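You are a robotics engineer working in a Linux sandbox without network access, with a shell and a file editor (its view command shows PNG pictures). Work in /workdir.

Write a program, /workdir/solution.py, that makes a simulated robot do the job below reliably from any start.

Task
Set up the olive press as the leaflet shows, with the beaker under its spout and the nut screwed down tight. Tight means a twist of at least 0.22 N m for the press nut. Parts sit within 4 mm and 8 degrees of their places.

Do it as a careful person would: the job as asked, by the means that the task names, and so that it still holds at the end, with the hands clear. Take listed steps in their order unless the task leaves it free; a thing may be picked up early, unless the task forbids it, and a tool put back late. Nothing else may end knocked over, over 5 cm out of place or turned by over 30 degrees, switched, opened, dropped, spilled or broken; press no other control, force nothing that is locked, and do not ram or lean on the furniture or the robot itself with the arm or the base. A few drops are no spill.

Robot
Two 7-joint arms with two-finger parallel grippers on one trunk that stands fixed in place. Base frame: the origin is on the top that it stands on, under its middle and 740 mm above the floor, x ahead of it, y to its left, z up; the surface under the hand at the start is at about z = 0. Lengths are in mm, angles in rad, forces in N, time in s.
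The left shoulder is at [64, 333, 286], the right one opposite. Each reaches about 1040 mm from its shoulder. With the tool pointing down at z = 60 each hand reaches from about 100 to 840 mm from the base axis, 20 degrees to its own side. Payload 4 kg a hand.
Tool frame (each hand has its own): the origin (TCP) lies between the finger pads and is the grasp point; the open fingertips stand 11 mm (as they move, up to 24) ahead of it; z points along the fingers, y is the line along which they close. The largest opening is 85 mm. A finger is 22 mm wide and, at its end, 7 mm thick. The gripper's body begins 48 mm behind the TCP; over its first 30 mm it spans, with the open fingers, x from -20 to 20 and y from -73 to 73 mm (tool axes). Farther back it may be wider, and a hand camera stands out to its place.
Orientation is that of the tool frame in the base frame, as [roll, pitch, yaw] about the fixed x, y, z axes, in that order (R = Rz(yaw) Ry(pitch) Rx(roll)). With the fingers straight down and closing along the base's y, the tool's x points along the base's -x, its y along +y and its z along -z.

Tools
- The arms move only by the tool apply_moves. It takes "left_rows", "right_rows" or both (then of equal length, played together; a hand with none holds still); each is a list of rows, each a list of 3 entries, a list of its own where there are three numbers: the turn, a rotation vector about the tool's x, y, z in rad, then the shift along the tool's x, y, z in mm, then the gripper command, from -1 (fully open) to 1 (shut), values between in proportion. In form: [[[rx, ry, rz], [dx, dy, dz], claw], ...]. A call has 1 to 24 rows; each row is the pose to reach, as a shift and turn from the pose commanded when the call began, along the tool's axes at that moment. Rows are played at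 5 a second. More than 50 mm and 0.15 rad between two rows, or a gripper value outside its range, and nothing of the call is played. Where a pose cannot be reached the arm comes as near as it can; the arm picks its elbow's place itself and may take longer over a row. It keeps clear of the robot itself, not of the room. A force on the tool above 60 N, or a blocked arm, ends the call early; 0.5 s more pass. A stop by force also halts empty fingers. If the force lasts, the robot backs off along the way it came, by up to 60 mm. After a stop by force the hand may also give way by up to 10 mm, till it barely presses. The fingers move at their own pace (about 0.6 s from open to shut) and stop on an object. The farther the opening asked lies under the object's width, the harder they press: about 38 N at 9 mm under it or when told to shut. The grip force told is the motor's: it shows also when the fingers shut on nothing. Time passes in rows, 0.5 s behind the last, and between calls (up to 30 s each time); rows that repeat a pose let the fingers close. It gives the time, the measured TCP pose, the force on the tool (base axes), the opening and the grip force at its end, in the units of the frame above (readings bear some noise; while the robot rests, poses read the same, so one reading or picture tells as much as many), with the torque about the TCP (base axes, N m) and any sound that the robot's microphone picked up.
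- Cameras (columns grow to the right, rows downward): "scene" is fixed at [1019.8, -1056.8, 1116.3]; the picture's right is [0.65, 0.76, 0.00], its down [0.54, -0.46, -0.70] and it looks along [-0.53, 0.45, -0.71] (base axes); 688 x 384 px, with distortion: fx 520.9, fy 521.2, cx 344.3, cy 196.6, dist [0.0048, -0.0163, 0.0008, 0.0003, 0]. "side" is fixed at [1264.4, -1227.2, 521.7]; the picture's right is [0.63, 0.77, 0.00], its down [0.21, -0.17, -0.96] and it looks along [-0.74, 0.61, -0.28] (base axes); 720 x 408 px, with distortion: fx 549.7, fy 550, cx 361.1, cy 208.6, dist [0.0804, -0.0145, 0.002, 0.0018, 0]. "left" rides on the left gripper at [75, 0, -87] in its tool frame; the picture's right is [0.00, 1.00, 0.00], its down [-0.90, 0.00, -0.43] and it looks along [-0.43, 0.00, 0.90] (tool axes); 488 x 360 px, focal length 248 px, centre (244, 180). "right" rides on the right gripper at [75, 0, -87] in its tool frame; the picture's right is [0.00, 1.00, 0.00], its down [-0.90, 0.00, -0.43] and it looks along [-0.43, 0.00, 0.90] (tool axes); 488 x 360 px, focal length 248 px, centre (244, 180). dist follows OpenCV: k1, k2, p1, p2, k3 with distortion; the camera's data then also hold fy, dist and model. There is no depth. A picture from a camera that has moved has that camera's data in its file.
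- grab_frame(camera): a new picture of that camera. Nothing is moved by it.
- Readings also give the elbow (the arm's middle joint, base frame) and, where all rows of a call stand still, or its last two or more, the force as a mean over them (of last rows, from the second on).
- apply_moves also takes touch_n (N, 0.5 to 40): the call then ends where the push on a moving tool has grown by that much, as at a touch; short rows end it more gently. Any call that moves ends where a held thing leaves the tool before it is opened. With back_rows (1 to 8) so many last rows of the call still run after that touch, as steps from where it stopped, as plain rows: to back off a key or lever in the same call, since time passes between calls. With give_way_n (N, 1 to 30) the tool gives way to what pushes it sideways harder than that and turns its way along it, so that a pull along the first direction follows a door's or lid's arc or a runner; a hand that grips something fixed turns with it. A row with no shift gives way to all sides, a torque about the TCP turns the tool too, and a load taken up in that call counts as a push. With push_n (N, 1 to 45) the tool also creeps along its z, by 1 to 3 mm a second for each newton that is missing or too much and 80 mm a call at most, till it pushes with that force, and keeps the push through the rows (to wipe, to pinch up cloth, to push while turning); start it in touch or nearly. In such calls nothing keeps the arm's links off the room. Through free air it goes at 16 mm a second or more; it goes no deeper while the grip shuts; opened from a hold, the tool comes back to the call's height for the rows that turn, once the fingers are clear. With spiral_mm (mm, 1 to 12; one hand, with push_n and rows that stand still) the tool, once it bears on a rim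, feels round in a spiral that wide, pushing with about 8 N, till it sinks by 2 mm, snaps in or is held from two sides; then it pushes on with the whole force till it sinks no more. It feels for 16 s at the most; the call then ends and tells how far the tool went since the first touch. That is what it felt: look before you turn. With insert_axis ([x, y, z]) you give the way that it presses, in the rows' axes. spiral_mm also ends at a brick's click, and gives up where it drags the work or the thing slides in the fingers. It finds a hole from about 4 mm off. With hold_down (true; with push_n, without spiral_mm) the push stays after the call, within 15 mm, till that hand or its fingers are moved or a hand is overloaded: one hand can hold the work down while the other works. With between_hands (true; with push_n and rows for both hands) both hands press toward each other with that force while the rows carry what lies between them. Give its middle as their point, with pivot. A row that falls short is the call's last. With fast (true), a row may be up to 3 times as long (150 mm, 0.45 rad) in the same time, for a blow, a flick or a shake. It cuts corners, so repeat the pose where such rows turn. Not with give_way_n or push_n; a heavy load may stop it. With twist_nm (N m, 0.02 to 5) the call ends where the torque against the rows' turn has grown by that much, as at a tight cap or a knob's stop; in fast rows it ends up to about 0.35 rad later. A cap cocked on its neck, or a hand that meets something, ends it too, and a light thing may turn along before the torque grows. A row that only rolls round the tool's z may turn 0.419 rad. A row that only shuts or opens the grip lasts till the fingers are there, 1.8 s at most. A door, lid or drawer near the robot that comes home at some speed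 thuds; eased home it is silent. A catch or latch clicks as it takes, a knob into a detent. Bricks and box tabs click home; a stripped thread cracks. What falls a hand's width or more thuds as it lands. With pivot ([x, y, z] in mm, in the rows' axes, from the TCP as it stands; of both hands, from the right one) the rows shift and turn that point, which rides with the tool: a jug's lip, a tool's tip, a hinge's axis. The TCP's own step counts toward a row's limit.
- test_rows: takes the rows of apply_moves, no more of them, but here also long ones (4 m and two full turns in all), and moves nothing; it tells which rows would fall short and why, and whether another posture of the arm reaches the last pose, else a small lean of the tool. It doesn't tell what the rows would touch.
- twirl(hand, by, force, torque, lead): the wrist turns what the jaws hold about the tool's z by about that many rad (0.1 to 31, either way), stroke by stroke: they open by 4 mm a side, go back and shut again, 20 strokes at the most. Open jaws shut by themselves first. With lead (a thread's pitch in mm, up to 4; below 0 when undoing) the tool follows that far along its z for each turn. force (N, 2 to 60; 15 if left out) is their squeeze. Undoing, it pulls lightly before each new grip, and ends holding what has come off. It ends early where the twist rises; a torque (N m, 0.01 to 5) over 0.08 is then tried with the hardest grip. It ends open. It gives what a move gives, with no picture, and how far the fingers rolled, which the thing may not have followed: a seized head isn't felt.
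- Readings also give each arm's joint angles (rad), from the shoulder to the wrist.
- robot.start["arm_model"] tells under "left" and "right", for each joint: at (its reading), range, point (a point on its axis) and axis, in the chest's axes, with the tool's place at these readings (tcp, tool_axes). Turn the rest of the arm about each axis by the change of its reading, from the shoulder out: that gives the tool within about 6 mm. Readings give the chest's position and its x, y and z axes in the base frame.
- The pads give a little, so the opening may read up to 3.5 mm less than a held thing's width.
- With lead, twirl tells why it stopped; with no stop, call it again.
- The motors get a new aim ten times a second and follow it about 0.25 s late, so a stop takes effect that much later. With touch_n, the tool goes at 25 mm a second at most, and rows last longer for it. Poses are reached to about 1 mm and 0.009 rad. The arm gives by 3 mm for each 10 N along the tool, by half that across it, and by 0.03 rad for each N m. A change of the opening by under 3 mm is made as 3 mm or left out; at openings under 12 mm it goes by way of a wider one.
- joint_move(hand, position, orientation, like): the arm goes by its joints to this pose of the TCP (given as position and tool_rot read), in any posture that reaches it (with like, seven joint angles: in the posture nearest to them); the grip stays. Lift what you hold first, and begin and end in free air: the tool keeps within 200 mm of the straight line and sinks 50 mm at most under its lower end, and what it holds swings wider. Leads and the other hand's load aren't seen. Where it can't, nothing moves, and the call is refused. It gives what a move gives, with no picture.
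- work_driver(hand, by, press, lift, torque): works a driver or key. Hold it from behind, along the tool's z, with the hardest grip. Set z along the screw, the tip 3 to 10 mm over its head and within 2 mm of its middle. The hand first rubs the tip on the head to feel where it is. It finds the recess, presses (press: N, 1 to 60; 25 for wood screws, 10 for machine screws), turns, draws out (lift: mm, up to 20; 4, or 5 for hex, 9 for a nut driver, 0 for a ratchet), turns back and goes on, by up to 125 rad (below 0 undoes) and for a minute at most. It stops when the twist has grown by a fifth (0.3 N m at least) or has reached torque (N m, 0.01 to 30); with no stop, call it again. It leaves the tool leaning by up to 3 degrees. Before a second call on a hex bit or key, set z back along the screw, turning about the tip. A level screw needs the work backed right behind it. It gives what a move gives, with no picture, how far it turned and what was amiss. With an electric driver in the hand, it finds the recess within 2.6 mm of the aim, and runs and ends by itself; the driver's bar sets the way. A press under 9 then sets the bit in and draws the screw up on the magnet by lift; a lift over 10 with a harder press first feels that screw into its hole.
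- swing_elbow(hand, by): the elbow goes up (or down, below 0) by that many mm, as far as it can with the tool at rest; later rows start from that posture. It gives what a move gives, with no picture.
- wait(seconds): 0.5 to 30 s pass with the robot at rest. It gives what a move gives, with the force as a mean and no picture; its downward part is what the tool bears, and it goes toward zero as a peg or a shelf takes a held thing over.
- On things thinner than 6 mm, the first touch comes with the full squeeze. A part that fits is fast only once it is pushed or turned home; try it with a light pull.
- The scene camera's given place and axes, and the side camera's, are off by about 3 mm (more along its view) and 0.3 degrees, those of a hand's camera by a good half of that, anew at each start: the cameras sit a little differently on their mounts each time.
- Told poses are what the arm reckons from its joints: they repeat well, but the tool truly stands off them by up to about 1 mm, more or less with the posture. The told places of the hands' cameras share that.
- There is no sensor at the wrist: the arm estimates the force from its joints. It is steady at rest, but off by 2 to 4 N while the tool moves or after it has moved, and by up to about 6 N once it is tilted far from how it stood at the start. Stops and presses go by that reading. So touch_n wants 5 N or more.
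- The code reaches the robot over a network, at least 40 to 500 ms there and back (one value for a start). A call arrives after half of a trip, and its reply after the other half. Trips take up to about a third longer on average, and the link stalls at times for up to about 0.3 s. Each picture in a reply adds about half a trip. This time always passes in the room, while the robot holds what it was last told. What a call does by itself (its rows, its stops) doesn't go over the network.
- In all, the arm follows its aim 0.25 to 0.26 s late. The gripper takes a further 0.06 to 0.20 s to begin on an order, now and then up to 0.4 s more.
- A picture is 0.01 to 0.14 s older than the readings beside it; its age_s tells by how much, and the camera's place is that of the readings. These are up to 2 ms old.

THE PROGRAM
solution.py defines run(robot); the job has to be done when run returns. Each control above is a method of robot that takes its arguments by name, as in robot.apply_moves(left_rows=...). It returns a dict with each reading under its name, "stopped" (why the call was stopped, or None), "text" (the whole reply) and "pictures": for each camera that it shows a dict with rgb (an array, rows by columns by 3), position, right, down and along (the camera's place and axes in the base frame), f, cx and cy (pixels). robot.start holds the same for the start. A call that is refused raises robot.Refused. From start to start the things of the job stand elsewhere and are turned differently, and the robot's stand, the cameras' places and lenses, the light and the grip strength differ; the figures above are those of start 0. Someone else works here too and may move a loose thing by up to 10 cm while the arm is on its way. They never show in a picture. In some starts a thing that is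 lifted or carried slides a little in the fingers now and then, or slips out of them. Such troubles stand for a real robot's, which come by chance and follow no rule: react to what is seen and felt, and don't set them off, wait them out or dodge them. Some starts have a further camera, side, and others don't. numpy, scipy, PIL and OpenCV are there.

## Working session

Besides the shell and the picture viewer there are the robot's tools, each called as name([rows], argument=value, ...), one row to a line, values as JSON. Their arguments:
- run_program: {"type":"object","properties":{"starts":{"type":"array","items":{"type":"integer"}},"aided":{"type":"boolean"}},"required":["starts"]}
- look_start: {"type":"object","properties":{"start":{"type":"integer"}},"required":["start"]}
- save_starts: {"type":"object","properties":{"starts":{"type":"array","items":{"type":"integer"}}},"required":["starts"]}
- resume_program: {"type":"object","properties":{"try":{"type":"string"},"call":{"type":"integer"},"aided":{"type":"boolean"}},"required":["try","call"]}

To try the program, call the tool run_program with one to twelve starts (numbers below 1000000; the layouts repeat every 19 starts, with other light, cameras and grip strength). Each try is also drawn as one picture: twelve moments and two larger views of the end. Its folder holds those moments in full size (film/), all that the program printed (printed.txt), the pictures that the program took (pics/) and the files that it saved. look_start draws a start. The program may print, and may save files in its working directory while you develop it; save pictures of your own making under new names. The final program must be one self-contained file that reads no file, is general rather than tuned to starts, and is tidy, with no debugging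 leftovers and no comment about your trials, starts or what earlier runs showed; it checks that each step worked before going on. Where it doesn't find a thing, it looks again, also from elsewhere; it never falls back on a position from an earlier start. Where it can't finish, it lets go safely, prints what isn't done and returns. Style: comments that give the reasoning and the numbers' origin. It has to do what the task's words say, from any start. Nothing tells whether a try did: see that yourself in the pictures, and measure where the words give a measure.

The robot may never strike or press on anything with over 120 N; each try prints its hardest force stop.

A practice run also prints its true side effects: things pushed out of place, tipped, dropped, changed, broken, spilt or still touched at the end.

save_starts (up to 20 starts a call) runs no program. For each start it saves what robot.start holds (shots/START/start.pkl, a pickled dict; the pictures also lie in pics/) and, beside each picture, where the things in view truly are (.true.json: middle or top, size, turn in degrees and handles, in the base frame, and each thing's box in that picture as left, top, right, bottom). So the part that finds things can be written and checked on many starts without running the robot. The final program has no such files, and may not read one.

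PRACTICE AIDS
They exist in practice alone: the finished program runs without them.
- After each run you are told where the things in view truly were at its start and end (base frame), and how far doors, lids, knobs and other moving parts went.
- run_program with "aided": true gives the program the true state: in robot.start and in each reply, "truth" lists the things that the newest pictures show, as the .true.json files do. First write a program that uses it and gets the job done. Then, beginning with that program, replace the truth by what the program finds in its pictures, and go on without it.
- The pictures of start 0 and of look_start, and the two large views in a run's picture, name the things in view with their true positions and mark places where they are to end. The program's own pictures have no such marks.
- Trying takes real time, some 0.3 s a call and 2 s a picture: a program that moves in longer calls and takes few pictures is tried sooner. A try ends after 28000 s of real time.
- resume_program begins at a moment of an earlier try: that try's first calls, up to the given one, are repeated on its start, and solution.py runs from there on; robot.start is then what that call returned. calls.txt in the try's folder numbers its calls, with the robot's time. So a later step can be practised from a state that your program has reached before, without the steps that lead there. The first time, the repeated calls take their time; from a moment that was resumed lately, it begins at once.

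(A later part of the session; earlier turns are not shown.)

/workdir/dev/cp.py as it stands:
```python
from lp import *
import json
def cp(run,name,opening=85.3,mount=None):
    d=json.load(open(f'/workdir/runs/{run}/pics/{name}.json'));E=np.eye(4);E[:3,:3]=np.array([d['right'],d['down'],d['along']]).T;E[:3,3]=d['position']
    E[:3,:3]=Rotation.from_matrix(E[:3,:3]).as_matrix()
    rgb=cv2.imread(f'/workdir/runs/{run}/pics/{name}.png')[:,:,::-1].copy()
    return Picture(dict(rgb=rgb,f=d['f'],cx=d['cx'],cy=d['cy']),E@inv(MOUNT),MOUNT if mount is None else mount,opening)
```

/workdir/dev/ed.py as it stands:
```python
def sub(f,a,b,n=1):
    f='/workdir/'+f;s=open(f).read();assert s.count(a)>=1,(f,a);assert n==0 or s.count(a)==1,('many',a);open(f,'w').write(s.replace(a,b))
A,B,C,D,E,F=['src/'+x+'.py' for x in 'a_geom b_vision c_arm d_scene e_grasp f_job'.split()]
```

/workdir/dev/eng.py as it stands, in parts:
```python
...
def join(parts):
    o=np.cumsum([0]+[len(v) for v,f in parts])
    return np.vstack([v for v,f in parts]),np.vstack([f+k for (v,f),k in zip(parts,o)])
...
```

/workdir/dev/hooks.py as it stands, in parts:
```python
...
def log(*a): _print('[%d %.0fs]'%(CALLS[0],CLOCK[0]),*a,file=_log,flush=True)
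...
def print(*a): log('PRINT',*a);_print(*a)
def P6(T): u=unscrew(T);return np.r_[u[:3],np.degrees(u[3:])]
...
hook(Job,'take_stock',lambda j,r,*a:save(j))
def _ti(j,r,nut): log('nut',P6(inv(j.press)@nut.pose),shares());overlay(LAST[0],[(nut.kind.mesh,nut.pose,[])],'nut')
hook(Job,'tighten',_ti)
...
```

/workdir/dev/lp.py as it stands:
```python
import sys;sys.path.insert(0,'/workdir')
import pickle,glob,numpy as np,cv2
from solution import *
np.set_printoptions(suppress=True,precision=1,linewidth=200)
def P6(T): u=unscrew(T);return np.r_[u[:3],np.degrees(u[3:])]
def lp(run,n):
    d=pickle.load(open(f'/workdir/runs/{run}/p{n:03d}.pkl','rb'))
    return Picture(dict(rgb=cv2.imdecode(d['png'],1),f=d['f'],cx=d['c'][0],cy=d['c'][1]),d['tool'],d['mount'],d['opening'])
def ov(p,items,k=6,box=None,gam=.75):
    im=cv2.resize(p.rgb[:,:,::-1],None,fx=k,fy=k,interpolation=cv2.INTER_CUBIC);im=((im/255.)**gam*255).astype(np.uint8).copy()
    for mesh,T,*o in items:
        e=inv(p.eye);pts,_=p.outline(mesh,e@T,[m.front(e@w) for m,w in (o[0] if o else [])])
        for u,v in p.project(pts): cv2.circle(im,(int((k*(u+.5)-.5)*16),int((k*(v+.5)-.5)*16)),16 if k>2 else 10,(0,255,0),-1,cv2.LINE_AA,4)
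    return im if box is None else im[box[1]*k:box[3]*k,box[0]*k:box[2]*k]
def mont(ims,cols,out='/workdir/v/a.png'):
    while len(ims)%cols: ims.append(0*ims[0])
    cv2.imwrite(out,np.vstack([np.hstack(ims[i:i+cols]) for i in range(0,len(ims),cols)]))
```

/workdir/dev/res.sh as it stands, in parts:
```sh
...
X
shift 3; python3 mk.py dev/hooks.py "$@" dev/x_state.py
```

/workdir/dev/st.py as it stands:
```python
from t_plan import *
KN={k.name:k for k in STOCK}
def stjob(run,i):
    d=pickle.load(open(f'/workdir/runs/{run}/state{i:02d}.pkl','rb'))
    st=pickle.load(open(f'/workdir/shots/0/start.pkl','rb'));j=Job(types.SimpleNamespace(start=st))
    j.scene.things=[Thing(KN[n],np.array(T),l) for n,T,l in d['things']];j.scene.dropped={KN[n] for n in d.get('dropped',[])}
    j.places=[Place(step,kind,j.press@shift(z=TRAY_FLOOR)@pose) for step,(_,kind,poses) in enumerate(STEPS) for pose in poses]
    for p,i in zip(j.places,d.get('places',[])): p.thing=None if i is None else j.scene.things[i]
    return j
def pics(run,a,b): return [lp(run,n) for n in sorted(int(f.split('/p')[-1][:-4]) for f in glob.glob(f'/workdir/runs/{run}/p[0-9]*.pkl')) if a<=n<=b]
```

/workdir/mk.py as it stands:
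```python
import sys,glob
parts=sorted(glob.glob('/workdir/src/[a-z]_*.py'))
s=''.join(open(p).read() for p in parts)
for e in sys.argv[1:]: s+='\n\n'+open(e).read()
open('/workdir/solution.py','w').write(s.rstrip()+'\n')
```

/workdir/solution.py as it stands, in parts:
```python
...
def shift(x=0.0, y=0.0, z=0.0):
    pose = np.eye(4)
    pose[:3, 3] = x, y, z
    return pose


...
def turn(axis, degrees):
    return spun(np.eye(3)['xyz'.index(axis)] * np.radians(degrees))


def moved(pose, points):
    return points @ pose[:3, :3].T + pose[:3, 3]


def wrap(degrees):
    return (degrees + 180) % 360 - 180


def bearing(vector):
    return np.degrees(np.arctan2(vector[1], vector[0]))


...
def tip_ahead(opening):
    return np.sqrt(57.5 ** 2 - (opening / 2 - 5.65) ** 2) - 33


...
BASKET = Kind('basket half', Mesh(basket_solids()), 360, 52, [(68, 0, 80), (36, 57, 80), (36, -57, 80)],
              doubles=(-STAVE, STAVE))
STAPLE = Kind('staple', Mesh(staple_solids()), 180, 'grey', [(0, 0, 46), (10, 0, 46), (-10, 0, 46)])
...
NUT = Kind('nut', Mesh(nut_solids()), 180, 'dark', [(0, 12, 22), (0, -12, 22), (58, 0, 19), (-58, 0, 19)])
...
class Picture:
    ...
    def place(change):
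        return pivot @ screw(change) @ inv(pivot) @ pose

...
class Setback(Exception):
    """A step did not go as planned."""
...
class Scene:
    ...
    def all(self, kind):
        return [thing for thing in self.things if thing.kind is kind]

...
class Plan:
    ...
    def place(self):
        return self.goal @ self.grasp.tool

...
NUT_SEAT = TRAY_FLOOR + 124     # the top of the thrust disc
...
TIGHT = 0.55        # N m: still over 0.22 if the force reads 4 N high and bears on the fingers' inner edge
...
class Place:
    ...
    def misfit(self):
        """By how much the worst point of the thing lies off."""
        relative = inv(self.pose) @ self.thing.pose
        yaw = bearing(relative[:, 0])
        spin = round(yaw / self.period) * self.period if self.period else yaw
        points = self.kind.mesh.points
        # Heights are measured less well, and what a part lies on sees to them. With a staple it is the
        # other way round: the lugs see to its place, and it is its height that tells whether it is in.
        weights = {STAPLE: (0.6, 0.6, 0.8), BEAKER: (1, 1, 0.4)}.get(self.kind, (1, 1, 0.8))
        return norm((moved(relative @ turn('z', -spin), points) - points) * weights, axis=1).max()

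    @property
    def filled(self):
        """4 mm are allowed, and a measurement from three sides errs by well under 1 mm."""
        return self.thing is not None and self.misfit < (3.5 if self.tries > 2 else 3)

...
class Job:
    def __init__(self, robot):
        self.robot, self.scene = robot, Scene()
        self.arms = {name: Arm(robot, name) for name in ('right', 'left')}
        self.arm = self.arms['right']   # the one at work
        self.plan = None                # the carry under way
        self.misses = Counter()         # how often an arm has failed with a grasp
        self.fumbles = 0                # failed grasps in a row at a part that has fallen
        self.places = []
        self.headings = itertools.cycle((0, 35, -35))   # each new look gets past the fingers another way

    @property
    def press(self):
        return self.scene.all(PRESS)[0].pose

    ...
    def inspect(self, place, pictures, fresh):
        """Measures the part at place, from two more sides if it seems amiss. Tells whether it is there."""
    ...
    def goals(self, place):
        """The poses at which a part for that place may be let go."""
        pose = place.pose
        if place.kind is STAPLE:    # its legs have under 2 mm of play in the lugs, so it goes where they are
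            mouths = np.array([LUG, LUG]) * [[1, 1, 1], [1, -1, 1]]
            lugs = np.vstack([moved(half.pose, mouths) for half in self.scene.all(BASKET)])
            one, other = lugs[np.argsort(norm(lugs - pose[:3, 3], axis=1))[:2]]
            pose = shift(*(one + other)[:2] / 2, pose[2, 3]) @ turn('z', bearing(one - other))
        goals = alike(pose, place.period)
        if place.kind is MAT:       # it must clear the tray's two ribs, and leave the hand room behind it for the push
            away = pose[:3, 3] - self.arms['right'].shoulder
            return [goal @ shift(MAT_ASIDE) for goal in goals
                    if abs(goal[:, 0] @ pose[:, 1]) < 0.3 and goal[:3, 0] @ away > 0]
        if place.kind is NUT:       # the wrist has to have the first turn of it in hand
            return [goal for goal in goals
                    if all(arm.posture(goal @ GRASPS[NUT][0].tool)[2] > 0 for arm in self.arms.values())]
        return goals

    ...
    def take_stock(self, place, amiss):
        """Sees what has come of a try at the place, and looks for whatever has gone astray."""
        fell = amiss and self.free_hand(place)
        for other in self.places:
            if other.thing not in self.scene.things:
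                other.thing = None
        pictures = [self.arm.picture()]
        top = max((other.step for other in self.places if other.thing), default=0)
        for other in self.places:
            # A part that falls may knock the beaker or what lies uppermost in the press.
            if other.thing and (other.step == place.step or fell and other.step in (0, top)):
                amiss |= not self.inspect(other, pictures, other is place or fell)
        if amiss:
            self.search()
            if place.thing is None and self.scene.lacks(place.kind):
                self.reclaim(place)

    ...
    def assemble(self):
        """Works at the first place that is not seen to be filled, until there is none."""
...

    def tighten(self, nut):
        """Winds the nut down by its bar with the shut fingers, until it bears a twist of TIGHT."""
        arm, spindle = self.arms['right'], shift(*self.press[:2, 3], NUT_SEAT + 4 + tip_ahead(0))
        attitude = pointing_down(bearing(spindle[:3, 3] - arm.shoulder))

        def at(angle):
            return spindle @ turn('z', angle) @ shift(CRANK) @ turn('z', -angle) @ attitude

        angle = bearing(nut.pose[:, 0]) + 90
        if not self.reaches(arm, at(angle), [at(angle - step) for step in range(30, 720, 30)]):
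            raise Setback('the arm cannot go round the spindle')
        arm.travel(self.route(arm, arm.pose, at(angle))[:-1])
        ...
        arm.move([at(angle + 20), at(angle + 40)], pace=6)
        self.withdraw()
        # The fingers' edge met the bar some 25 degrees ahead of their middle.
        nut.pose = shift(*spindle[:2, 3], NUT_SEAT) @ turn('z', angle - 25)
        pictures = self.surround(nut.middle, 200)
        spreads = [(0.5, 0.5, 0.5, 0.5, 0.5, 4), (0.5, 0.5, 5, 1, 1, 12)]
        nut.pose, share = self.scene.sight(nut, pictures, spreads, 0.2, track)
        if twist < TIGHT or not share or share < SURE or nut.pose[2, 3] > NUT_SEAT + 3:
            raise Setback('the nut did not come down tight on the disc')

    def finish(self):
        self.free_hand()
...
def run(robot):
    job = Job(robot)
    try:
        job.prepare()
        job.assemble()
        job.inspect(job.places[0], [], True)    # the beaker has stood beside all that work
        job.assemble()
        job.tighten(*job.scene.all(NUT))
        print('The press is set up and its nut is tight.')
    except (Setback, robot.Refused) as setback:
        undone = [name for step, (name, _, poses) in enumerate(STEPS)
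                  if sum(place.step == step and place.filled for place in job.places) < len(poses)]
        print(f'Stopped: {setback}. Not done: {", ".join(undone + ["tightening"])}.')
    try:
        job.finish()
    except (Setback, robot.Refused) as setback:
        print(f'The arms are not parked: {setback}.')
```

```bash
cd /workdir; export OMP_NUM_THREADS=1 PYTHONPATH=$PYTHONPATH:dev; cat > /tmp/e1.py <<'EOF'
from ed import *
sub(F,'''        """By how much the worst point of the thing lies off."""
''','''        """By how much the worst point of the thing lies off. A turn counts as at least 1 mm for 2.3 degrees."""
''')
sub(F,'''        return norm((moved(relative @ turn('z', -spin), points) - points) * weights, axis=1).max()
''','''        offsets = (moved(relative @ turn('z', -spin), points) - points) * weights
        return max(norm(offsets, axis=1).max(), abs(yaw - spin) / 2.3)
''')
sub(F,'''        """4 mm are allowed, and a measurement from three sides errs by well under 1 mm."""''',
'''        """4 mm and 8 degrees are allowed, and a measurement from three sides errs by under 1 mm and 1 degree."""''')
sub(F,'''            pose = shift(*(one + other)[:2] / 2, pose[2, 3]) @ turn('z', bearing(one - other))
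''','''            # Halves that are 3 mm out of line would turn it by 7 degrees. The play makes up for all but 3.
            skew = np.clip(wrap(2 * (bearing(one - other) - bearing(pose[:, 0]))) / 2, -3, 3)
            pose = shift(*(one + other)[:2] / 2, pose[2, 3]) @ turn('z', bearing(pose[:, 0]) + skew)
''')
sub(F,'''            # A part that falls may knock the beaker or what lies uppermost in the press.
            if other.thing and (other.step == place.step or fell and other.step in (0, top)):
''','''            # Someone may move the beaker, and a part that falls may knock that or what lies uppermost in the press.
            if other.thing and (other.step in (0, place.step) or fell and other.step == top):
''')
sub(F,'''    def tighten(self, nut):
        """Winds the nut down by its bar with the shut fingers, until it bears a twist of TIGHT."""
        arm, spindle = self.arms['right'], shift(*self.press[:2, 3], NUT_SEAT + 4 + tip_ahead(0))
''','''    def mind_beaker(self):
        """Looks at the beaker, which stands free beside all the work, and puts it back if it has been moved."""
        self.inspect(self.places[0], [], True)
        self.assemble()

    def tighten(self, place):
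        """Winds the nut down by its bar with the shut fingers, until it bears a twist of TIGHT."""
        arm, nut, spindle = self.arms['right'], place.thing, shift(*self.press[:2, 3], NUT_SEAT + 4 + tip_ahead(0))
''')
sub(F,'''            raise Setback('the nut did not come down tight on the disc')
''','''            raise Setback('the nut did not come down tight on the disc')
        place.pose, self.tight = nut.pose, True
''')
sub(F,'''        self.places = []
''','''        self.places = []
        self.tight = False
''')
sub(F,'''        job.inspect(job.places[0], [], True)    # the beaker has stood beside all that work
        job.assemble()
        job.tighten(*job.scene.all(NUT))
''','''        job.mind_beaker()
        job.tighten(job.places[-1])
        job.mind_beaker()
''')
sub(F,'''        print(f'Stopped: {setback}. Not done: {", ".join(undone + ["tightening"])}.')
''','''        undone += [] if job.tight else ['tightening']
        print(f'Stopped: {setback}. Not done: {", ".join(undone) or "the last look at the beaker"}.')
''')
sub('dev/hooks.py',"def _ti(j,r,nut): log(","def _ti(j,r,pl): nut=pl.thing;log(")
EOF
python3 /tmp/e1.py; python3 mk.py; awk 'length>120' solution.py; diff solution_036.py solution.py; cat > /tmp/t6.py <<'EOF'
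from st import *
for run,n in (('035_start83',10),('035_start83',11),('035_start86',7),('035_start86',8),('033_start79',13)):
    j=stjob(run,n)
    for pl in j.places:
        if pl.kind is STAPLE: print(run,n,len([t for t in j.scene.all(BASKET) if not t.loose]),[P6(inv(pl.pose)@g) for g in j.goals(pl)])
    print([round(float(p.misfit),1) for p in j.places if p.thing])
EOF
python3 /tmp/t6.py
```

```text
1257c1257
<         """By how much the worst point of the thing lies off."""
---
>         """By how much the worst point of the thing lies off. A turn counts as at least 1 mm for 2.3 degrees."""
1265c1265,1266
<         return norm((moved(relative @ turn('z', -spin), points) - points) * weights, axis=1).max()
---
>         offsets = (moved(relative @ turn('z', -spin), points) - points) * weights
>         return max(norm(offsets, axis=1).max(), abs(yaw - spin) / 2.3)
1269c1270
<         """4 mm are allowed, and a measurement from three sides errs by well under 1 mm."""
---
>         """4 mm and 8 degrees are allowed, and a measurement from three sides errs by under 1 mm and 1 degree."""
1284a1286
>         self.tight = False
1594c1596,1598
<             pose = shift(*(one + other)[:2] / 2, pose[2, 3]) @ turn('z', bearing(one - other))
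---
>             # Halves that are 3 mm out of line would turn it by 7 degrees. The play makes up for all but 3.
>             skew = np.clip(wrap(2 * (bearing(one - other) - bearing(pose[:, 0]))) / 2, -3, 3)
>             pose = shift(*(one + other)[:2] / 2, pose[2, 3]) @ turn('z', bearing(pose[:, 0]) + skew)
1715,1716c1719,1720
<             # A part that falls may knock the beaker or what lies uppermost in the press.
<             if other.thing and (other.step == place.step or fell and other.step in (0, top)):
---
>             # Someone may move the beaker, and a part that falls may knock that or what lies uppermost in the press.
>             if other.thing and (other.step in (0, place.step) or fell and other.step == top):
1742c1746,1751
<     def tighten(self, nut):
---
>     def mind_beaker(self):
>         """Looks at the beaker, which stands free beside all the work, and puts it back if it has been moved."""
>         self.inspect(self.places[0], [], True)
>         self.assemble()
> 
>     def tighten(self, place):
1744c1753
<         arm, spindle = self.arms['right'], shift(*self.press[:2, 3], NUT_SEAT + 4 + tip_ahead(0))
---
>         arm, nut, spindle = self.arms['right'], place.thing, shift(*self.press[:2, 3], NUT_SEAT + 4 + tip_ahead(0))
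1777a1787
>         place.pose, self.tight = nut.pose, True
1790,1792c1800,1802
<         job.inspect(job.places[0], [], True)    # the beaker has stood beside all that work
<         job.assemble()
<         job.tighten(*job.scene.all(NUT))
---
>         job.mind_beaker()
>         job.tighten(job.places[-1])
>         job.mind_beaker()
1797c1807,1808
<         print(f'Stopped: {setback}. Not done: {", ".join(undone + ["tightening"])}.')
---
>         undone += [] if job.tight else ['tightening']
>         print(f'Stopped: {setback}. Not done: {", ".join(undone) or "the last look at the beaker"}.')
035_start83 10 1 [array([-11.7, -82.6,   0. ,   0. ,   0. ,   3. ]), array([ -11.7,  -82.6,    0. ,   -0. ,   -0. , -177. ])]
035_start83 10 1 [array([-21. , -24.1,   0. ,   0. ,   0. ,   3. ]), array([ -21. ,  -24.1,    0. ,   -0. ,   -0. , -177. ])]
[1.4, 1.2, 1.8, 1.3]
035_start83 11 2 [array([0.5, 0.1, 0. , 0. , 0. , 0.7]), array([   0.5,    0.1,    0. ,   -0. ,   -0. , -179.3])]
035_start83 11 2 [array([-0.5,  0.1,  0. ,  0. ,  0. ,  0.6]), array([  -0.5,    0.1,    0. ,   -0. ,   -0. , -179.4])]
[1.4, 1.2, 1.8, 1.8, 0.8]
035_start86 7 2 [array([0.9, 0.1, 0. , 0. , 0. , 0.9]), array([   0.9,    0.1,    0. ,   -0. ,   -0. , -179.1])]
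035_start86 7 2 [array([-0.5,  0.1,  0. ,  0. ,  0. ,  0.8]), array([  -0.5,    0.1,    0. ,   -0. ,   -0. , -179.2])]
[1.7, 1.9, 2.1, 1.7, 1.2]
035_start86 8 2 [array([0.9, 0.1, 0. , 0. , 0. , 0.9]), array([   0.9,    0.1,    0. ,   -0. ,   -0. , -179.1])]
035_start86 8 2 [array([-0.5,  0.1,  0. ,  0. ,  0. ,  0.8]), array([  -0.5,    0.1,    0. ,   -0. ,   -0. , -179.2])]
[1.7, 1.9, 2.1, 1.7, 1.2, 2.4]
033_start79 13 2 [array([ 0.4, -0.5,  0. ,  0. ,  0. , -2.5]), array([  0.4,  -0.5,   0. ,   0. ,   0. , 177.5])]
033_start79 13 2 [array([-0.6, -0.5,  0. ,  0. ,  0. , -2.5]), array([ -0.6,  -0.5,   0. ,   0. ,   0. , 177.5])]
[1.1, 0.7, 1.3, 0.8, 1.4]
```

```bash
cd /workdir; python3 mk.py; cp solution.py solution_038.py; rm -rf src_038; cp -r src src_038; python3 -c "import solution"
```

```text
(no output)
```

run_program(starts=[98,99,100,101,102,103])

```text
start 98: the program ran to its end; ended at 1437 s after 848 calls; force stops 0; side effects: none; picture: runs/038_start98/film.png
truly, at the start (base frame, mm): oil beaker middle [159.0, -725.0, 23.0], turned 84.0 degrees; filled press mat middle [434.0, -498.0, 12.0], turned 96.0 degrees; filled press mat middle [397.0, -698.0, 12.0], turned 88.0 degrees; basket half middle [171.0, -544.0, 40.0], turned 97.0 degrees; basket staple middle [298.0, -572.0, 37.0], turned 102.0 degrees; half plate middle [456.0, -106.0, 16.0], turned 84.0 degrees; basket half middle [86.0, -171.0, 40.0], turned 82.0 degrees; basket staple middle [287.0, -517.0, 37.0], turned 102.0 degrees; half plate middle [352.0, 127.0, 16.0], turned 91.0 degrees; press block middle [323.0, -140.0, 12.0], turned 101.0 degrees; press block middle [266.0, -78.0, 12.0], turned 77.0 degrees; press block middle [276.0, -18.0, 12.0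], turned 89.0 degrees; press block middle [334.0, 27.0, 12.0], turned 95.0 degrees; thrust disc middle [276.0, -685.0, 9.0], turned 89.0 degrees; press nut middle [184.0, 100.0, 11.0], turned 164.0 degrees; staple rest middle [292.0, -545.0, 20.0], turned 102.0 degrees
truly, at the end (base frame, mm): oil beaker middle [375.0, -300.0, 39.0], turned 83.0 degrees; filled press mat middle [247.0, -301.0, 110.0], turned 112.0 degrees; filled press mat middle [246.0, -299.0, 87.0], turned 40.0 degrees; basket half middle [282.0, -301.0, 115.0], turned -90.0 degrees; basket staple middle [244.0, -219.0, 140.0], turned -93.0 degrees; half plate middle [214.0, -300.0, 137.0], turned 91.0 degrees; basket half middle [208.0, -301.0, 115.0], turned 90.0 degrees; basket staple middle [245.0, -383.0, 140.0], turned -93.0 degrees; half plate middle [274.0, -300.0, 137.0], turned -90.0 degrees; press block middle [247.0, -270.0, 145.0], turned 90.0 degrees; press block middle [246.0, -331.0, 145.0], turned 90.0 degrees; press block middle [276.0, -299.0, 169.0], turned -179.0 degrees; press block middle [214.0, -300.0, 169.0], turned -179.0 degrees; thrust disc middle [246.0, -300.0, 190.0], turned -180.0 degrees; press nut middle [245.0, -300.0, 210.0], turned 163.0 degrees; staple rest middle [292.0, -545.0, 20.0], turned 102.0 degrees
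Setback: the mat has slid too far for the hand to get in with it.
Setback: the fingers did not close on the block.
The press is set up and its nut is tight.

start 99: the program ran to its end; ended at 1320 s after 820 calls; force stops 0; side effects: none; picture: runs/038_start99/film.png
truly, at the start (base frame, mm): oil beaker middle [185.0, -732.0, 23.0], turned 84.0 degrees; filled press mat middle [419.0, -526.0, 12.0], turned 85.0 degrees; filled press mat middle [443.0, -667.0, 12.0], turned 92.0 degrees; basket half middle [194.0, -523.0, 40.0], turned 89.0 degrees; basket staple middle [308.0, -529.0, 37.0], turned 102.0 degrees; half plate middle [445.0, -97.0, 16.0], turned 96.0 degrees; basket half middle [197.0, -73.0, 40.0], turned 74.0 degrees; basket staple middle [296.0, -474.0, 37.0], turned 102.0 degrees; half plate middle [450.0, 54.0, 16.0], turned 91.0 degrees; press block middle [340.0, -139.0, 12.0], turned 104.0 degrees; press block middle [331.0, -77.0, 12.0], turned 88.0 degrees; press block middle [322.0, -14.0, 12.0], turned 96.0 degrees; press block middle [325.0, 37.0, 12.0], turned 82.0 degrees; thrust disc middle [293.0, -636.0, 9.0], turned 104.0 degrees; press nut middle [247.0, 105.0, 11.0], turned 163.0 degrees; staple rest middle [302.0, -502.0, 20.0], turned 102.0 degrees
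truly, at the end (base frame, mm): oil beaker middle [374.0, -300.0, 39.0], turned 84.0 degrees; filled press mat middle [246.0, -299.0, 87.0], turned 99.0 degrees; filled press mat middle [246.0, -298.0, 110.0], turned 33.0 degrees; basket half middle [282.0, -300.0, 115.0], turned -91.0 degrees; basket staple middle [246.0, -218.0, 140.0], turned -93.0 degrees; half plate middle [214.0, -300.0, 137.0], turned 90.0 degrees; basket half middle [207.0, -300.0, 115.0], turned 89.0 degrees; basket staple middle [243.0, -382.0, 140.0], turned -90.0 degrees; half plate middle [276.0, -299.0, 137.0], turned -91.0 degrees; press block middle [247.0, -331.0, 145.0], turned 90.0 degrees; press block middle [246.0, -269.0, 145.0], turned 90.0 degrees; press block middle [214.0, -300.0, 169.0], turned 0.0 degrees; press block middle [276.0, -298.0, 169.0], turned -180.0 degrees; thrust disc middle [246.0, -300.0, 190.0], turned -46.0 degrees; press nut middle [245.0, -300.0, 210.0], turned 155.0 degrees
Setback: the basket half or something near it has been moved.
The press is set up and its nut is tight.

start 100: the program ran to its end; ended at 1474 s after 962 calls; force stops 0; side effects: none; picture: runs/038_start100/film.png
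truly, at the start (base frame, mm): oil beaker middle [219.0, -747.0, 23.0], turned 99.0 degrees; filled press mat middle [419.0, -498.0, 12.0], turned 97.0 degrees; filled press mat middle [432.0, -702.0, 12.0], turned 104.0 degrees; basket half middle [193.0, -555.0, 40.0], turned 87.0 degrees; basket staple middle [300.0, -507.0, 37.0], turned 107.0 degrees; half plate middle [430.0, -100.0, 16.0], turned 101.0 degrees; basket half middle [219.0, -68.0, 40.0], turned 96.0 degrees; basket staple middle [284.0, -453.0, 37.0], turned 107.0 degrees; half plate middle [443.0, 52.0, 16.0], turned 112.0 degrees; press block middle [323.0, -142.0, 12.0], turned 98.0 degrees; press block middle [325.0, -82.0, 12.0], turned 94.0 degrees; press block middle [327.0, -26.0, 12.0], turned 94.0 degrees; press block middle [330.0, 43.0, 12.0], turned 113.0 degrees; thrust disc middle [295.0, -636.0, 9.0], turned 101.0 degrees; press nut middle [276.0, 120.0, 11.0], turned -166.0 degrees; staple rest middle [292.0, -480.0, 20.0], turned 107.0 degrees
truly, at the end (base frame, mm): oil beaker middle [374.0, -300.0, 39.0], turned 104.0 degrees; filled press mat middle [245.0, -301.0, 87.0], turned 120.0 degrees; filled press mat middle [245.0, -300.0, 110.0], turned 120.0 degrees; basket half middle [283.0, -300.0, 115.0], turned -90.0 degrees; basket staple middle [244.0, -218.0, 140.0], turned -91.0 degrees; half plate middle [215.0, -300.0, 137.0], turned 90.0 degrees; basket half middle [208.0, -300.0, 115.0], turned 90.0 degrees; basket staple middle [245.0, -382.0, 140.0], turned 89.0 degrees; half plate middle [276.0, -300.0, 137.0], turned -90.0 degrees; press block middle [246.0, -331.0, 145.0], turned 90.0 degrees; press block middle [214.0, -300.0, 169.0], turned -180.0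 degrees; press block middle [275.0, -298.0, 169.0], turned -180.0 degrees; press block middle [245.0, -269.0, 145.0], turned 90.0 degrees; thrust disc middle [245.0, -300.0, 190.0], turned -137.0 degrees; press nut middle [245.0, -300.0, 210.0], turned 162.0 degrees
Setback: the mat has slid too far for the hand to get in with it.
Setback: the right arm did not arrive (stopped in row 6 (right hand): the held thing left the tool; the commanded pose is now the measured one).
Setback: the left arm did not arrive (stopped in row 16 (left hand): the force on the tool changed by as much as was asked; the commanded pose now lies on the row's line, as far along as the tool got).
Setback: the right arm did not arrive (stopped in row 9 (right hand): the held thing left the tool; the commanded pose is now the measured one).
The press is set up and its nut is tight.

start 101: the program ran to its end; ended at 1554 s after 903 calls; force stops 0; side effects: none; picture: runs/038_start101/film.png
truly, at the start (base frame, mm): oil beaker middle [172.0, -681.0, 23.0], turned 79.0 degrees; filled press mat middle [428.0, -492.0, 12.0], turned 97.0 degrees; filled press mat middle [432.0, -672.0, 12.0], turned 92.0 degrees; basket half middle [185.0, -529.0, 40.0], turned 86.0 degrees; basket staple middle [286.0, -573.0, 37.0], turned 97.0 degrees; half plate middle [448.0, -102.0, 16.0], turned 94.0 degrees; basket half middle [141.0, -104.0, 40.0], turned 61.0 degrees; basket staple middle [280.0, -517.0, 37.0], turned 97.0 degrees; half plate middle [454.0, 91.0, 16.0], turned 92.0 degrees; press block middle [319.0, -134.0, 12.0], turned 72.0 degrees; press block middle [299.0, -66.0, 12.0], turned 81.0 degrees; press block middle [302.0, -7.0, 12.0], turned 91.0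 degrees; press block middle [303.0, 47.0, 12.0], turned 92.0 degrees; thrust disc middle [273.0, -718.0, 9.0], turned 101.0 degrees; press nut middle [293.0, 108.0, 11.0], turned 166.0 degrees; staple rest middle [283.0, -545.0, 20.0], turned 97.0 degrees
truly, at the end (base frame, mm): oil beaker middle [374.0, -299.0, 39.0], turned -160.0 degrees; filled press mat middle [247.0, -301.0, 87.0], turned 111.0 degrees; filled press mat middle [246.0, -300.0, 110.0], turned 47.0 degrees; basket half middle [282.0, -299.0, 115.0], turned -90.0 degrees; basket staple middle [244.0, -218.0, 140.0], turned -88.0 degrees; half plate middle [213.0, -300.0, 137.0], turned 90.0 degrees; basket half middle [207.0, -301.0, 115.0], turned 90.0 degrees; basket staple middle [246.0, -382.0, 140.0], turned 94.0 degrees; half plate middle [276.0, -300.0, 137.0], turned -91.0 degrees; press block middle [247.0, -269.0, 145.0], turned 90.0 degrees; press block middle [247.0, -331.0, 145.0], turned 90.0 degrees; press block middle [276.0, -298.0, 169.0], turned -180.0 degrees; press block middle [214.0, -299.0, 169.0], turned 180.0 degrees; thrust disc middle [246.0, -299.0, 190.0], turned 13.0 degrees; press nut middle [245.0, -300.0, 210.0], turned 140.0 degrees; staple rest middle [283.0, -545.0, 20.0], turned 96.0 degrees
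Setback: the beaker is not where it was put.
The press is set up and its nut is tight.

start 102: the program ran to its end; ended at 1743 s after 998 calls; force stops 0; side effects: none; picture: runs/038_start102/film.png
truly, at the start (base frame, mm): oil beaker middle [206.0, -689.0, 23.0], turned 73.0 degrees; filled press mat middle [419.0, -496.0, 12.0], turned 87.0 degrees; filled press mat middle [426.0, -705.0, 12.0], turned 96.0 degrees; basket half middle [195.0, -515.0, 40.0], turned 93.0 degrees; basket staple middle [307.0, -541.0, 37.0], turned 97.0 degrees; half plate middle [454.0, -93.0, 16.0], turned 102.0 degrees; basket half middle [159.0, -48.0, 40.0], turned 91.0 degrees; basket staple middle [300.0, -485.0, 37.0], turned 97.0 degrees; half plate middle [455.0, 82.0, 16.0], turned 79.0 degrees; press block middle [294.0, -133.0, 12.0], turned 75.0 degrees; press block middle [337.0, -64.0, 12.0], turned 91.0 degrees; press block middle [341.0, -11.0, 12.0], turned 101.0 degrees; press block middle [319.0, 46.0, 12.0], turned 92.0 degrees; thrust disc middle [304.0, -715.0, 9.0], turned 90.0 degrees; press nut middle [239.0, 129.0, 11.0], turned -146.0 degrees; leaflet middle [-4.0, -687.0, 133.0], turned 76.0 degrees
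truly, at the end (base frame, mm): oil beaker middle [374.0, -300.0, 39.0], turned -76.0 degrees; filled press mat middle [245.0, -299.0, 110.0], turned 99.0 degrees; filled press mat middle [245.0, -298.0, 87.0], turned 33.0 degrees; basket half middle [283.0, -299.0, 115.0], turned -90.0 degrees; basket staple middle [244.0, -217.0, 140.0], turned -90.0 degrees; half plate middle [214.0, -300.0, 137.0], turned 90.0 degrees; basket half middle [207.0, -299.0, 115.0], turned 90.0 degrees; basket staple middle [245.0, -382.0, 140.0], turned 92.0 degrees; half plate middle [276.0, -299.0, 137.0], turned -91.0 degrees; press block middle [276.0, -299.0, 169.0], turned 180.0 degrees; press block middle [213.0, -300.0, 169.0], turned 179.0 degrees; press block middle [246.0, -331.0, 145.0], turned 90.0 degrees; press block middle [246.0, -268.0, 145.0], turned 90.0 degrees; thrust disc middle [245.0, -300.0, 190.0], turned -134.0 degrees; press nut middle [245.0, -300.0, 210.0], turned 158.0 degrees
Setback: the right arm did not arrive (stopped in row 4 (right hand): the held thing left the tool; the commanded pose is now the measured one).
The press is set up and its nut is tight.

start 103: the program ran to its end; ended at 5879 s after 3084 calls; force stops 1, the hardest at 71 N; side effects: none; picture: runs/038_start103/film.png
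truly, at the start (base frame, mm): oil beaker middle [64.0, -743.0, 23.0], turned 88.0 degrees; filled press mat middle [439.0, -573.0, 12.0], turned 92.0 degrees; filled press mat middle [434.0, -736.0, 12.0], turned 85.0 degrees; basket half middle [142.0, -599.0, 40.0], turned 85.0 degrees; basket staple middle [313.0, -572.0, 37.0], turned 95.0 degrees; half plate middle [451.0, -160.0, 16.0], turned 91.0 degrees; basket half middle [156.0, -106.0, 40.0], turned 77.0 degrees; basket staple middle [308.0, -517.0, 37.0], turned 95.0 degrees; half plate middle [440.0, 12.0, 16.0], turned 99.0 degrees; press block middle [303.0, -203.0, 12.0], turned 102.0 degrees; press block middle [281.0, -127.0, 12.0], turned 68.0 degrees; press block middle [319.0, -71.0, 12.0], turned 90.0 degrees; press block middle [288.0, -11.0, 12.0], turned 77.0 degrees; thrust disc middle [302.0, -779.0, 9.0], turned 94.0 degrees; press nut middle [226.0, 99.0, 11.0], turned 149.0 degrees; leaflet middle [-99.0, -632.0, 133.0], turned 92.0 degrees
truly, at the end (base frame, mm): oil beaker middle [374.0, -349.0, 39.0], turned 85.0 degrees; filled press mat middle [239.0, -343.0, 110.0], turned 49.0 degrees; filled press mat middle [241.0, -344.0, 87.0], turned 26.0 degrees; basket half middle [275.0, -341.0, 119.0], turned -90.0 degrees; basket staple middle [237.0, -264.0, 145.0], turned -65.0 degrees; half plate middle [451.0, -160.0, 16.0], turned 91.0 degrees; basket half middle [205.0, -351.0, 116.0], turned 91.0 degrees; basket staple middle [243.0, -433.0, 140.0], turned -88.0 degrees; half plate middle [440.0, 12.0, 16.0], turned 99.0 degrees; press block middle [303.0, -203.0, 12.0], turned 102.0 degrees; press block middle [281.0, -127.0, 12.0], turned 68.0 degrees; press block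 middle [319.0, -71.0, 12.0], turned 90.0 degrees; press block middle [288.0, -11.0, 12.0], turned 77.0 degrees; thrust disc middle [302.0, -779.0, 9.0], turned 94.0 degrees; press nut middle [226.0, 99.0, 11.0], turned 149.0 degrees; staple rest middle [310.0, -545.0, 20.0], turned 95.0 degrees
Setback: the right arm did not arrive (stopped in row 8 (right hand): the held thing left the tool; the commanded pose is now the measured one).
Setback: the staple is not where it was put.
Setback: the right arm did not arrive (None).
Setback: no staple is in sight.
Setback: no staple is in sight.
Setback: the left arm did not arrive (stopped in row 13 (left hand): the force on the tool changed by as much as was asked; the commanded pose now lies on the row's line, as far along as the tool got).
Setback: no staple is in sight.
Setback: no staple is in sight.
Setback: no staple is in sight.
Setback: no staple is in sight.
Setback: no staple is in sight.
Setback: no staple is in sight.
Setback: no staple is in sight.
Stopped: the staple could not be brought to its place. Not done: staples, half plates, lower blocks, upper blocks, thrust disc, nut, tightening.
```

```bash
cd /workdir; cmp solution.py solution_038.py && echo same; python3 - <<'EOF'
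import cv2,numpy as np,glob
r='runs/038_start103'
fs=sorted(glob.glob(r+'/pics/*.png'),key=lambda f:int(f.split('/')[-1].split('_')[0]))
print(len(fs))
fs=[f for f in fs if 330<int(f.split('/')[-1].split('_')[0])][:80]
ims=[]
for f in fs:
    i=cv2.imread(f);i=((i/255.)**.7*255).astype(np.uint8).copy();i=cv2.resize(i,(195,144),interpolation=cv2.INTER_AREA);cv2.putText(i,f.split('/')[-1][:-8],(2,12),0,.45,(255,0,0),1);ims.append(i)
while len(ims)%10: ims.append(0*ims[0])
cv2.imwrite('v/s103.png',np.vstack([np.hstack(ims[i:i+10]) for i in range(0,len(ims),10)]))
EOF
```

```text
same
441
```

View /workdir/v/s103.png

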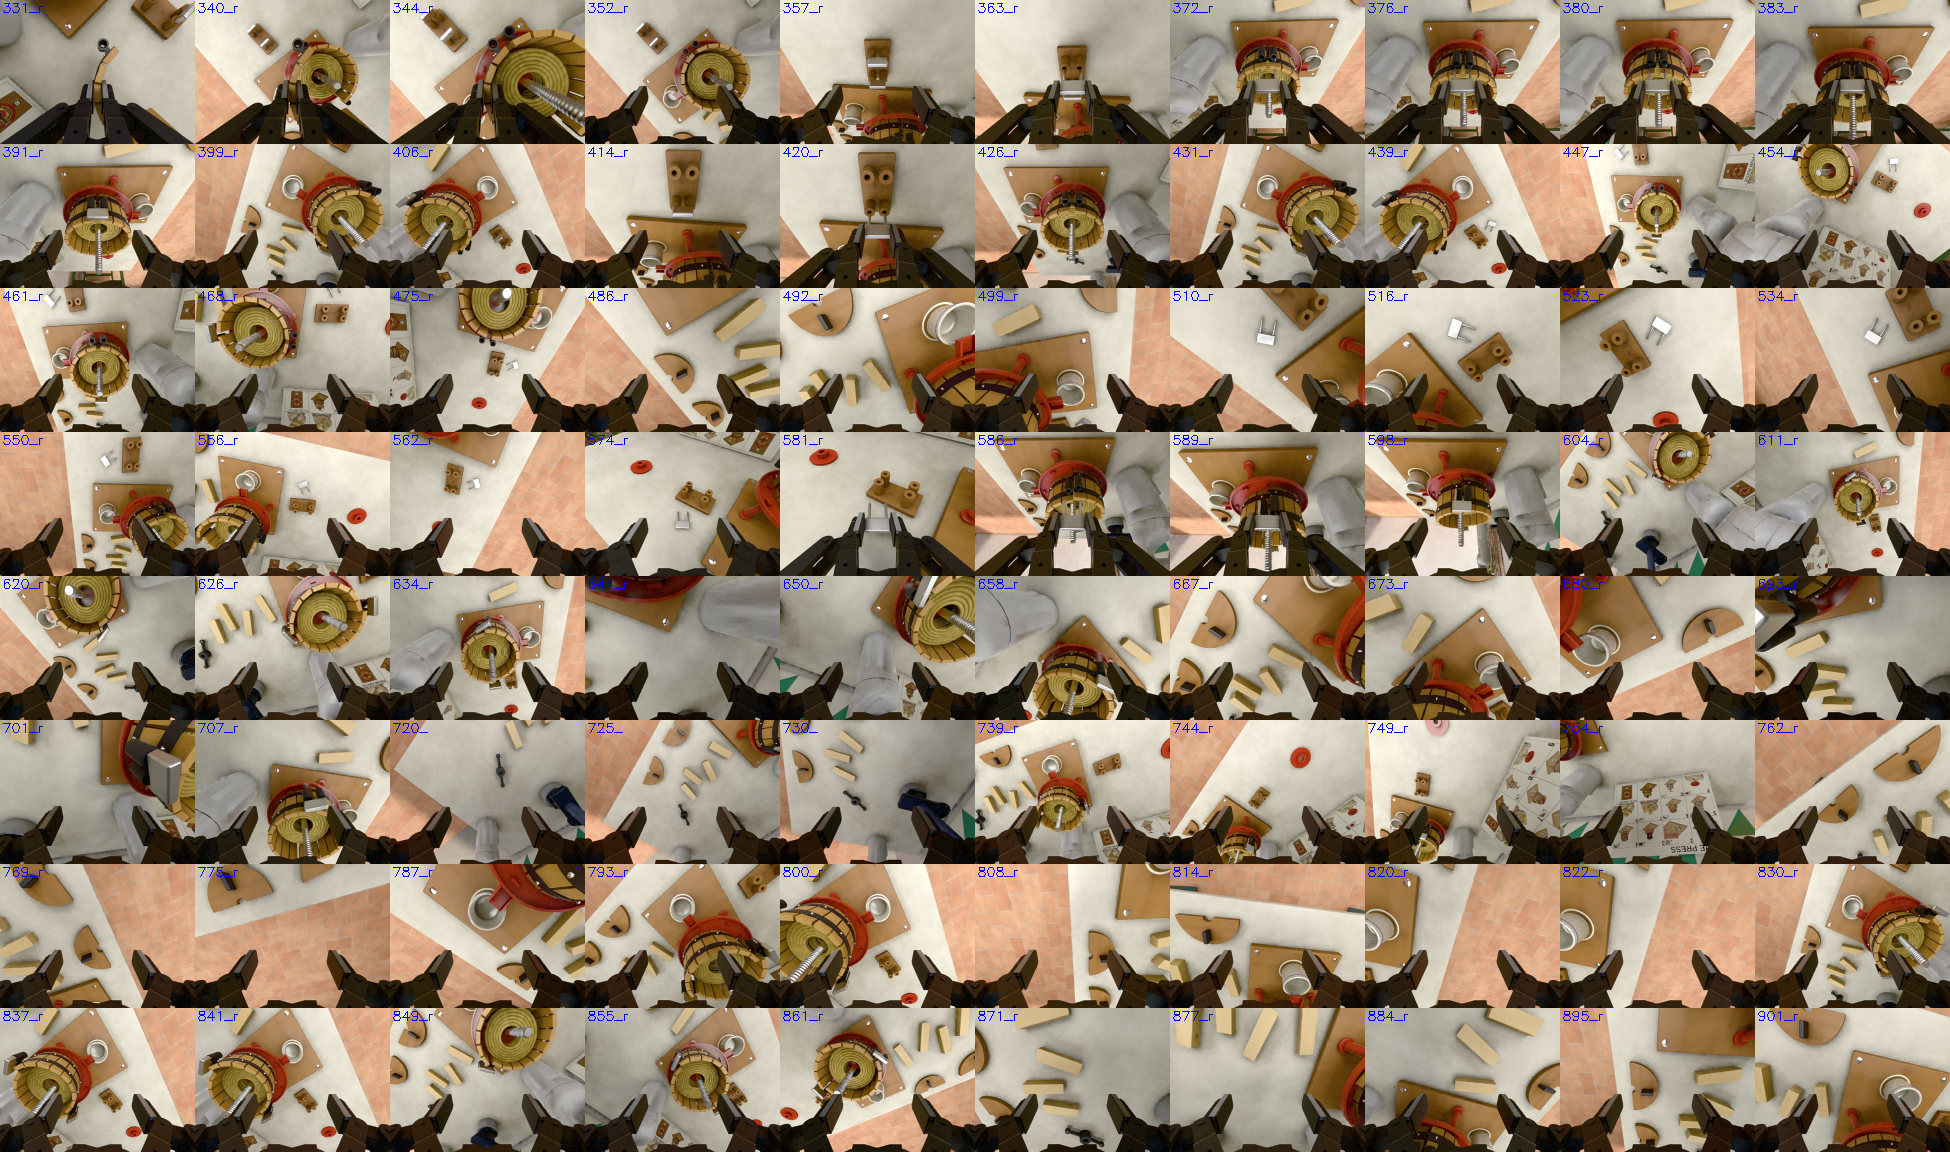

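```bash
cd /workdir; python3 - <<'EOF'
import cv2,numpy as np,glob
r='runs/038_start103'
ims=[]
for n in (581,586,589,598,604,611,626,634,707):
    i=cv2.imread(f'{r}/pics/{n}_right.png');i=((i/255.)**.75*255).astype(np.uint8).copy();i=cv2.resize(i,None,fx=1.35,fy=1.35,interpolation=cv2.INTER_CUBIC);cv2.putText(i,str(n),(5,20),0,.7,(255,0,0),2);ims.append(i)
cv2.imwrite('v/s103b.png',np.vstack([np.hstack(ims[i:i+3]) for i in range(0,9,3)]))
EOF
export OMP_NUM_THREADS=1 PYTHONPATH=$PYTHONPATH:dev; python3 - <<'EOF'
from cp import *
run='038_start103'
fs=sorted(glob.glob(f'runs/{run}/pics/*.png'),key=lambda f:int(f.split('/')[-1].split('_')[0]))
ns=[f.split('/')[-1][:-4] for f in fs];print(ns[4:14])
for n in ns:
    if 570<int(n.split('_')[0])<900: T=cp(run,n).tool;print(n,T[:3,3].round(),'z',T[:3,2].round(2).tolist(),'head',round(bearing(T[:,0])),end=' | ')
EOF
```

```text
['003_right', '007_left', '024_right', '035_right', '043_right', '053_right', '070_left', '079_left', '089_left', '099_left']
574_right [ 430. -496.  114.] z [-0.69, -0.52, -0.5] head -143 | 581_right [ 398. -520.   51.] z [-0.7, -0.51, -0.5] head -145 | 586_right [ 244. -450.  225.] z [0.0, 0.49, -0.87] head -91 | 589_right [ 244. -449.  174.] z [0.02, 0.49, -0.87] head -91 | 598_right [ 242. -478.  202.] z [-0.01, 0.64, -0.77] head -90 | 604_right [ 227. -251.  348.] z [0.01, 0.0, -1.0] head -41 | 611_right [ 240. -288.  348.] z [-0.0, 0.0, -1.0] head 79 | 620_right [ 253. -258.  268.] z [0.0, -0.0, -1.0] head -118 | 626_right [ 229. -268.  267.] z [0.0, -0.0, -1.0] head -18 | 634_right [ 242. -291.  267.] z [0.0, 0.0, -1.0] head 81 | 644_right [ 145. -214.  101.] z [-0.33, -0.24, -0.91] head -63 | 650_right [ 147. -265.  212.] z [-0.16, -0.13, -0.98] head 36 | 658_right [ 183. -273.  186.] z [-0.17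, -0.12, -0.98] head 136 | 667_right [ 361. -205.  113.] z [-0.0, -0.0, -1.0] head -49 | 673_right [ 362. -270.  112.] z [-0.01, -0.0, -1.0] head 50 | 680_right [ 426. -257.  113.] z [0.0, -0.0, -1.0] head 151 | 693_right [ 207. -194.  114.] z [0.0, -0.0, -1.0] head -101 | 701_right [ 181. -221.  138.] z [-0.17, -0.12, -0.98] head -2 | 707_right [ 204. -263.  193.] z [-0.0, -0.0, -1.0] head 99 | 720_left [276. 124. 307.] z [0.01, -0.0, -1.0] head -44 | 725_left [377. -76. 308.] z [-0.0, -0.01, -1.0] head -52 | 730_left [179. -75. 307.] z [-0.01, 0.0, -1.0] head -74 | 739_right [ 343. -418.  306.] z [0.01, 0.0, -1.0] head -17 | 744_right [ 375. -675.  306.] z [0.0, -0.0, -1.0] head -48 | 749_right [ 177. -675.  306.] z [-0.0, 0.0, -1.0] head -71 | 754_right [ 148. -645.  322.] z [-0.25, 0.04, -0.97] head -8 | 762_right [478. -47. 114.] z [0.0, 0.0, -1.0] head -35 | 769_right [ 495. -111.  114.] z [0.0, -0.0, -1.0] head 65 | 775_right [553. -83. 113.] z [-0.0, -0.0, -1.0] head 164 | 787_right [ 404. -321.  121.] z [0.0, 0.0, -1.0] head -139 | 793_right [ 350. -332.  200.] z [-0.0, 0.0, -1.0] head -39 | 800_right [ 358. -374.  200.] z [-0.0, -0.0, -1.0] head 61 | 808_right [ 515. -230.  112.] z [0.01, -0.0, -1.0] head -93 | 814_right [ 471. -276.  111.] z [0.0, -0.0, -1.0] head 7 | 820_right [ 525. -312.  112.] z [0.0, -0.0, -1.0] head 107 | 822_right [ 525. -312.  112.] z [0.0, -0.0, -1.0] head 107 | 830_right [ 364. -328.  247.] z [-0.0, 0.0, -1.0] head -64 | 837_right [ 361. -368.  248.] z [0.0, -0.01, -1.0] head 56 | 841_right [ 361. -367.  248.] z [0.0, -0.01, -1.0] head 56 | 849_right [ 234. -260.  267.] z [-0.01, -0.0, -1.0] head -48 | 855_right [ 234. -288.  266.] z [0.01, 0.0, -1.0] head 52 | 861_right [ 261. -282.  267.] z [0.0, -0.0, -1.0] head 151 | 871_right [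 257. -102.  113.] z [-0.0, -0.0, -1.0] head -92 | 877_right [ 215. -149.  112.] z [-0.0, -0.0, -1.0] head 8 | 884_right [ 269. -185.  112.] z [0.0, 0.0, -1.0] head 108 | 895_right [ 425. -202.  113.] z [0.0, -0.0, -1.0] head -87 | 
```

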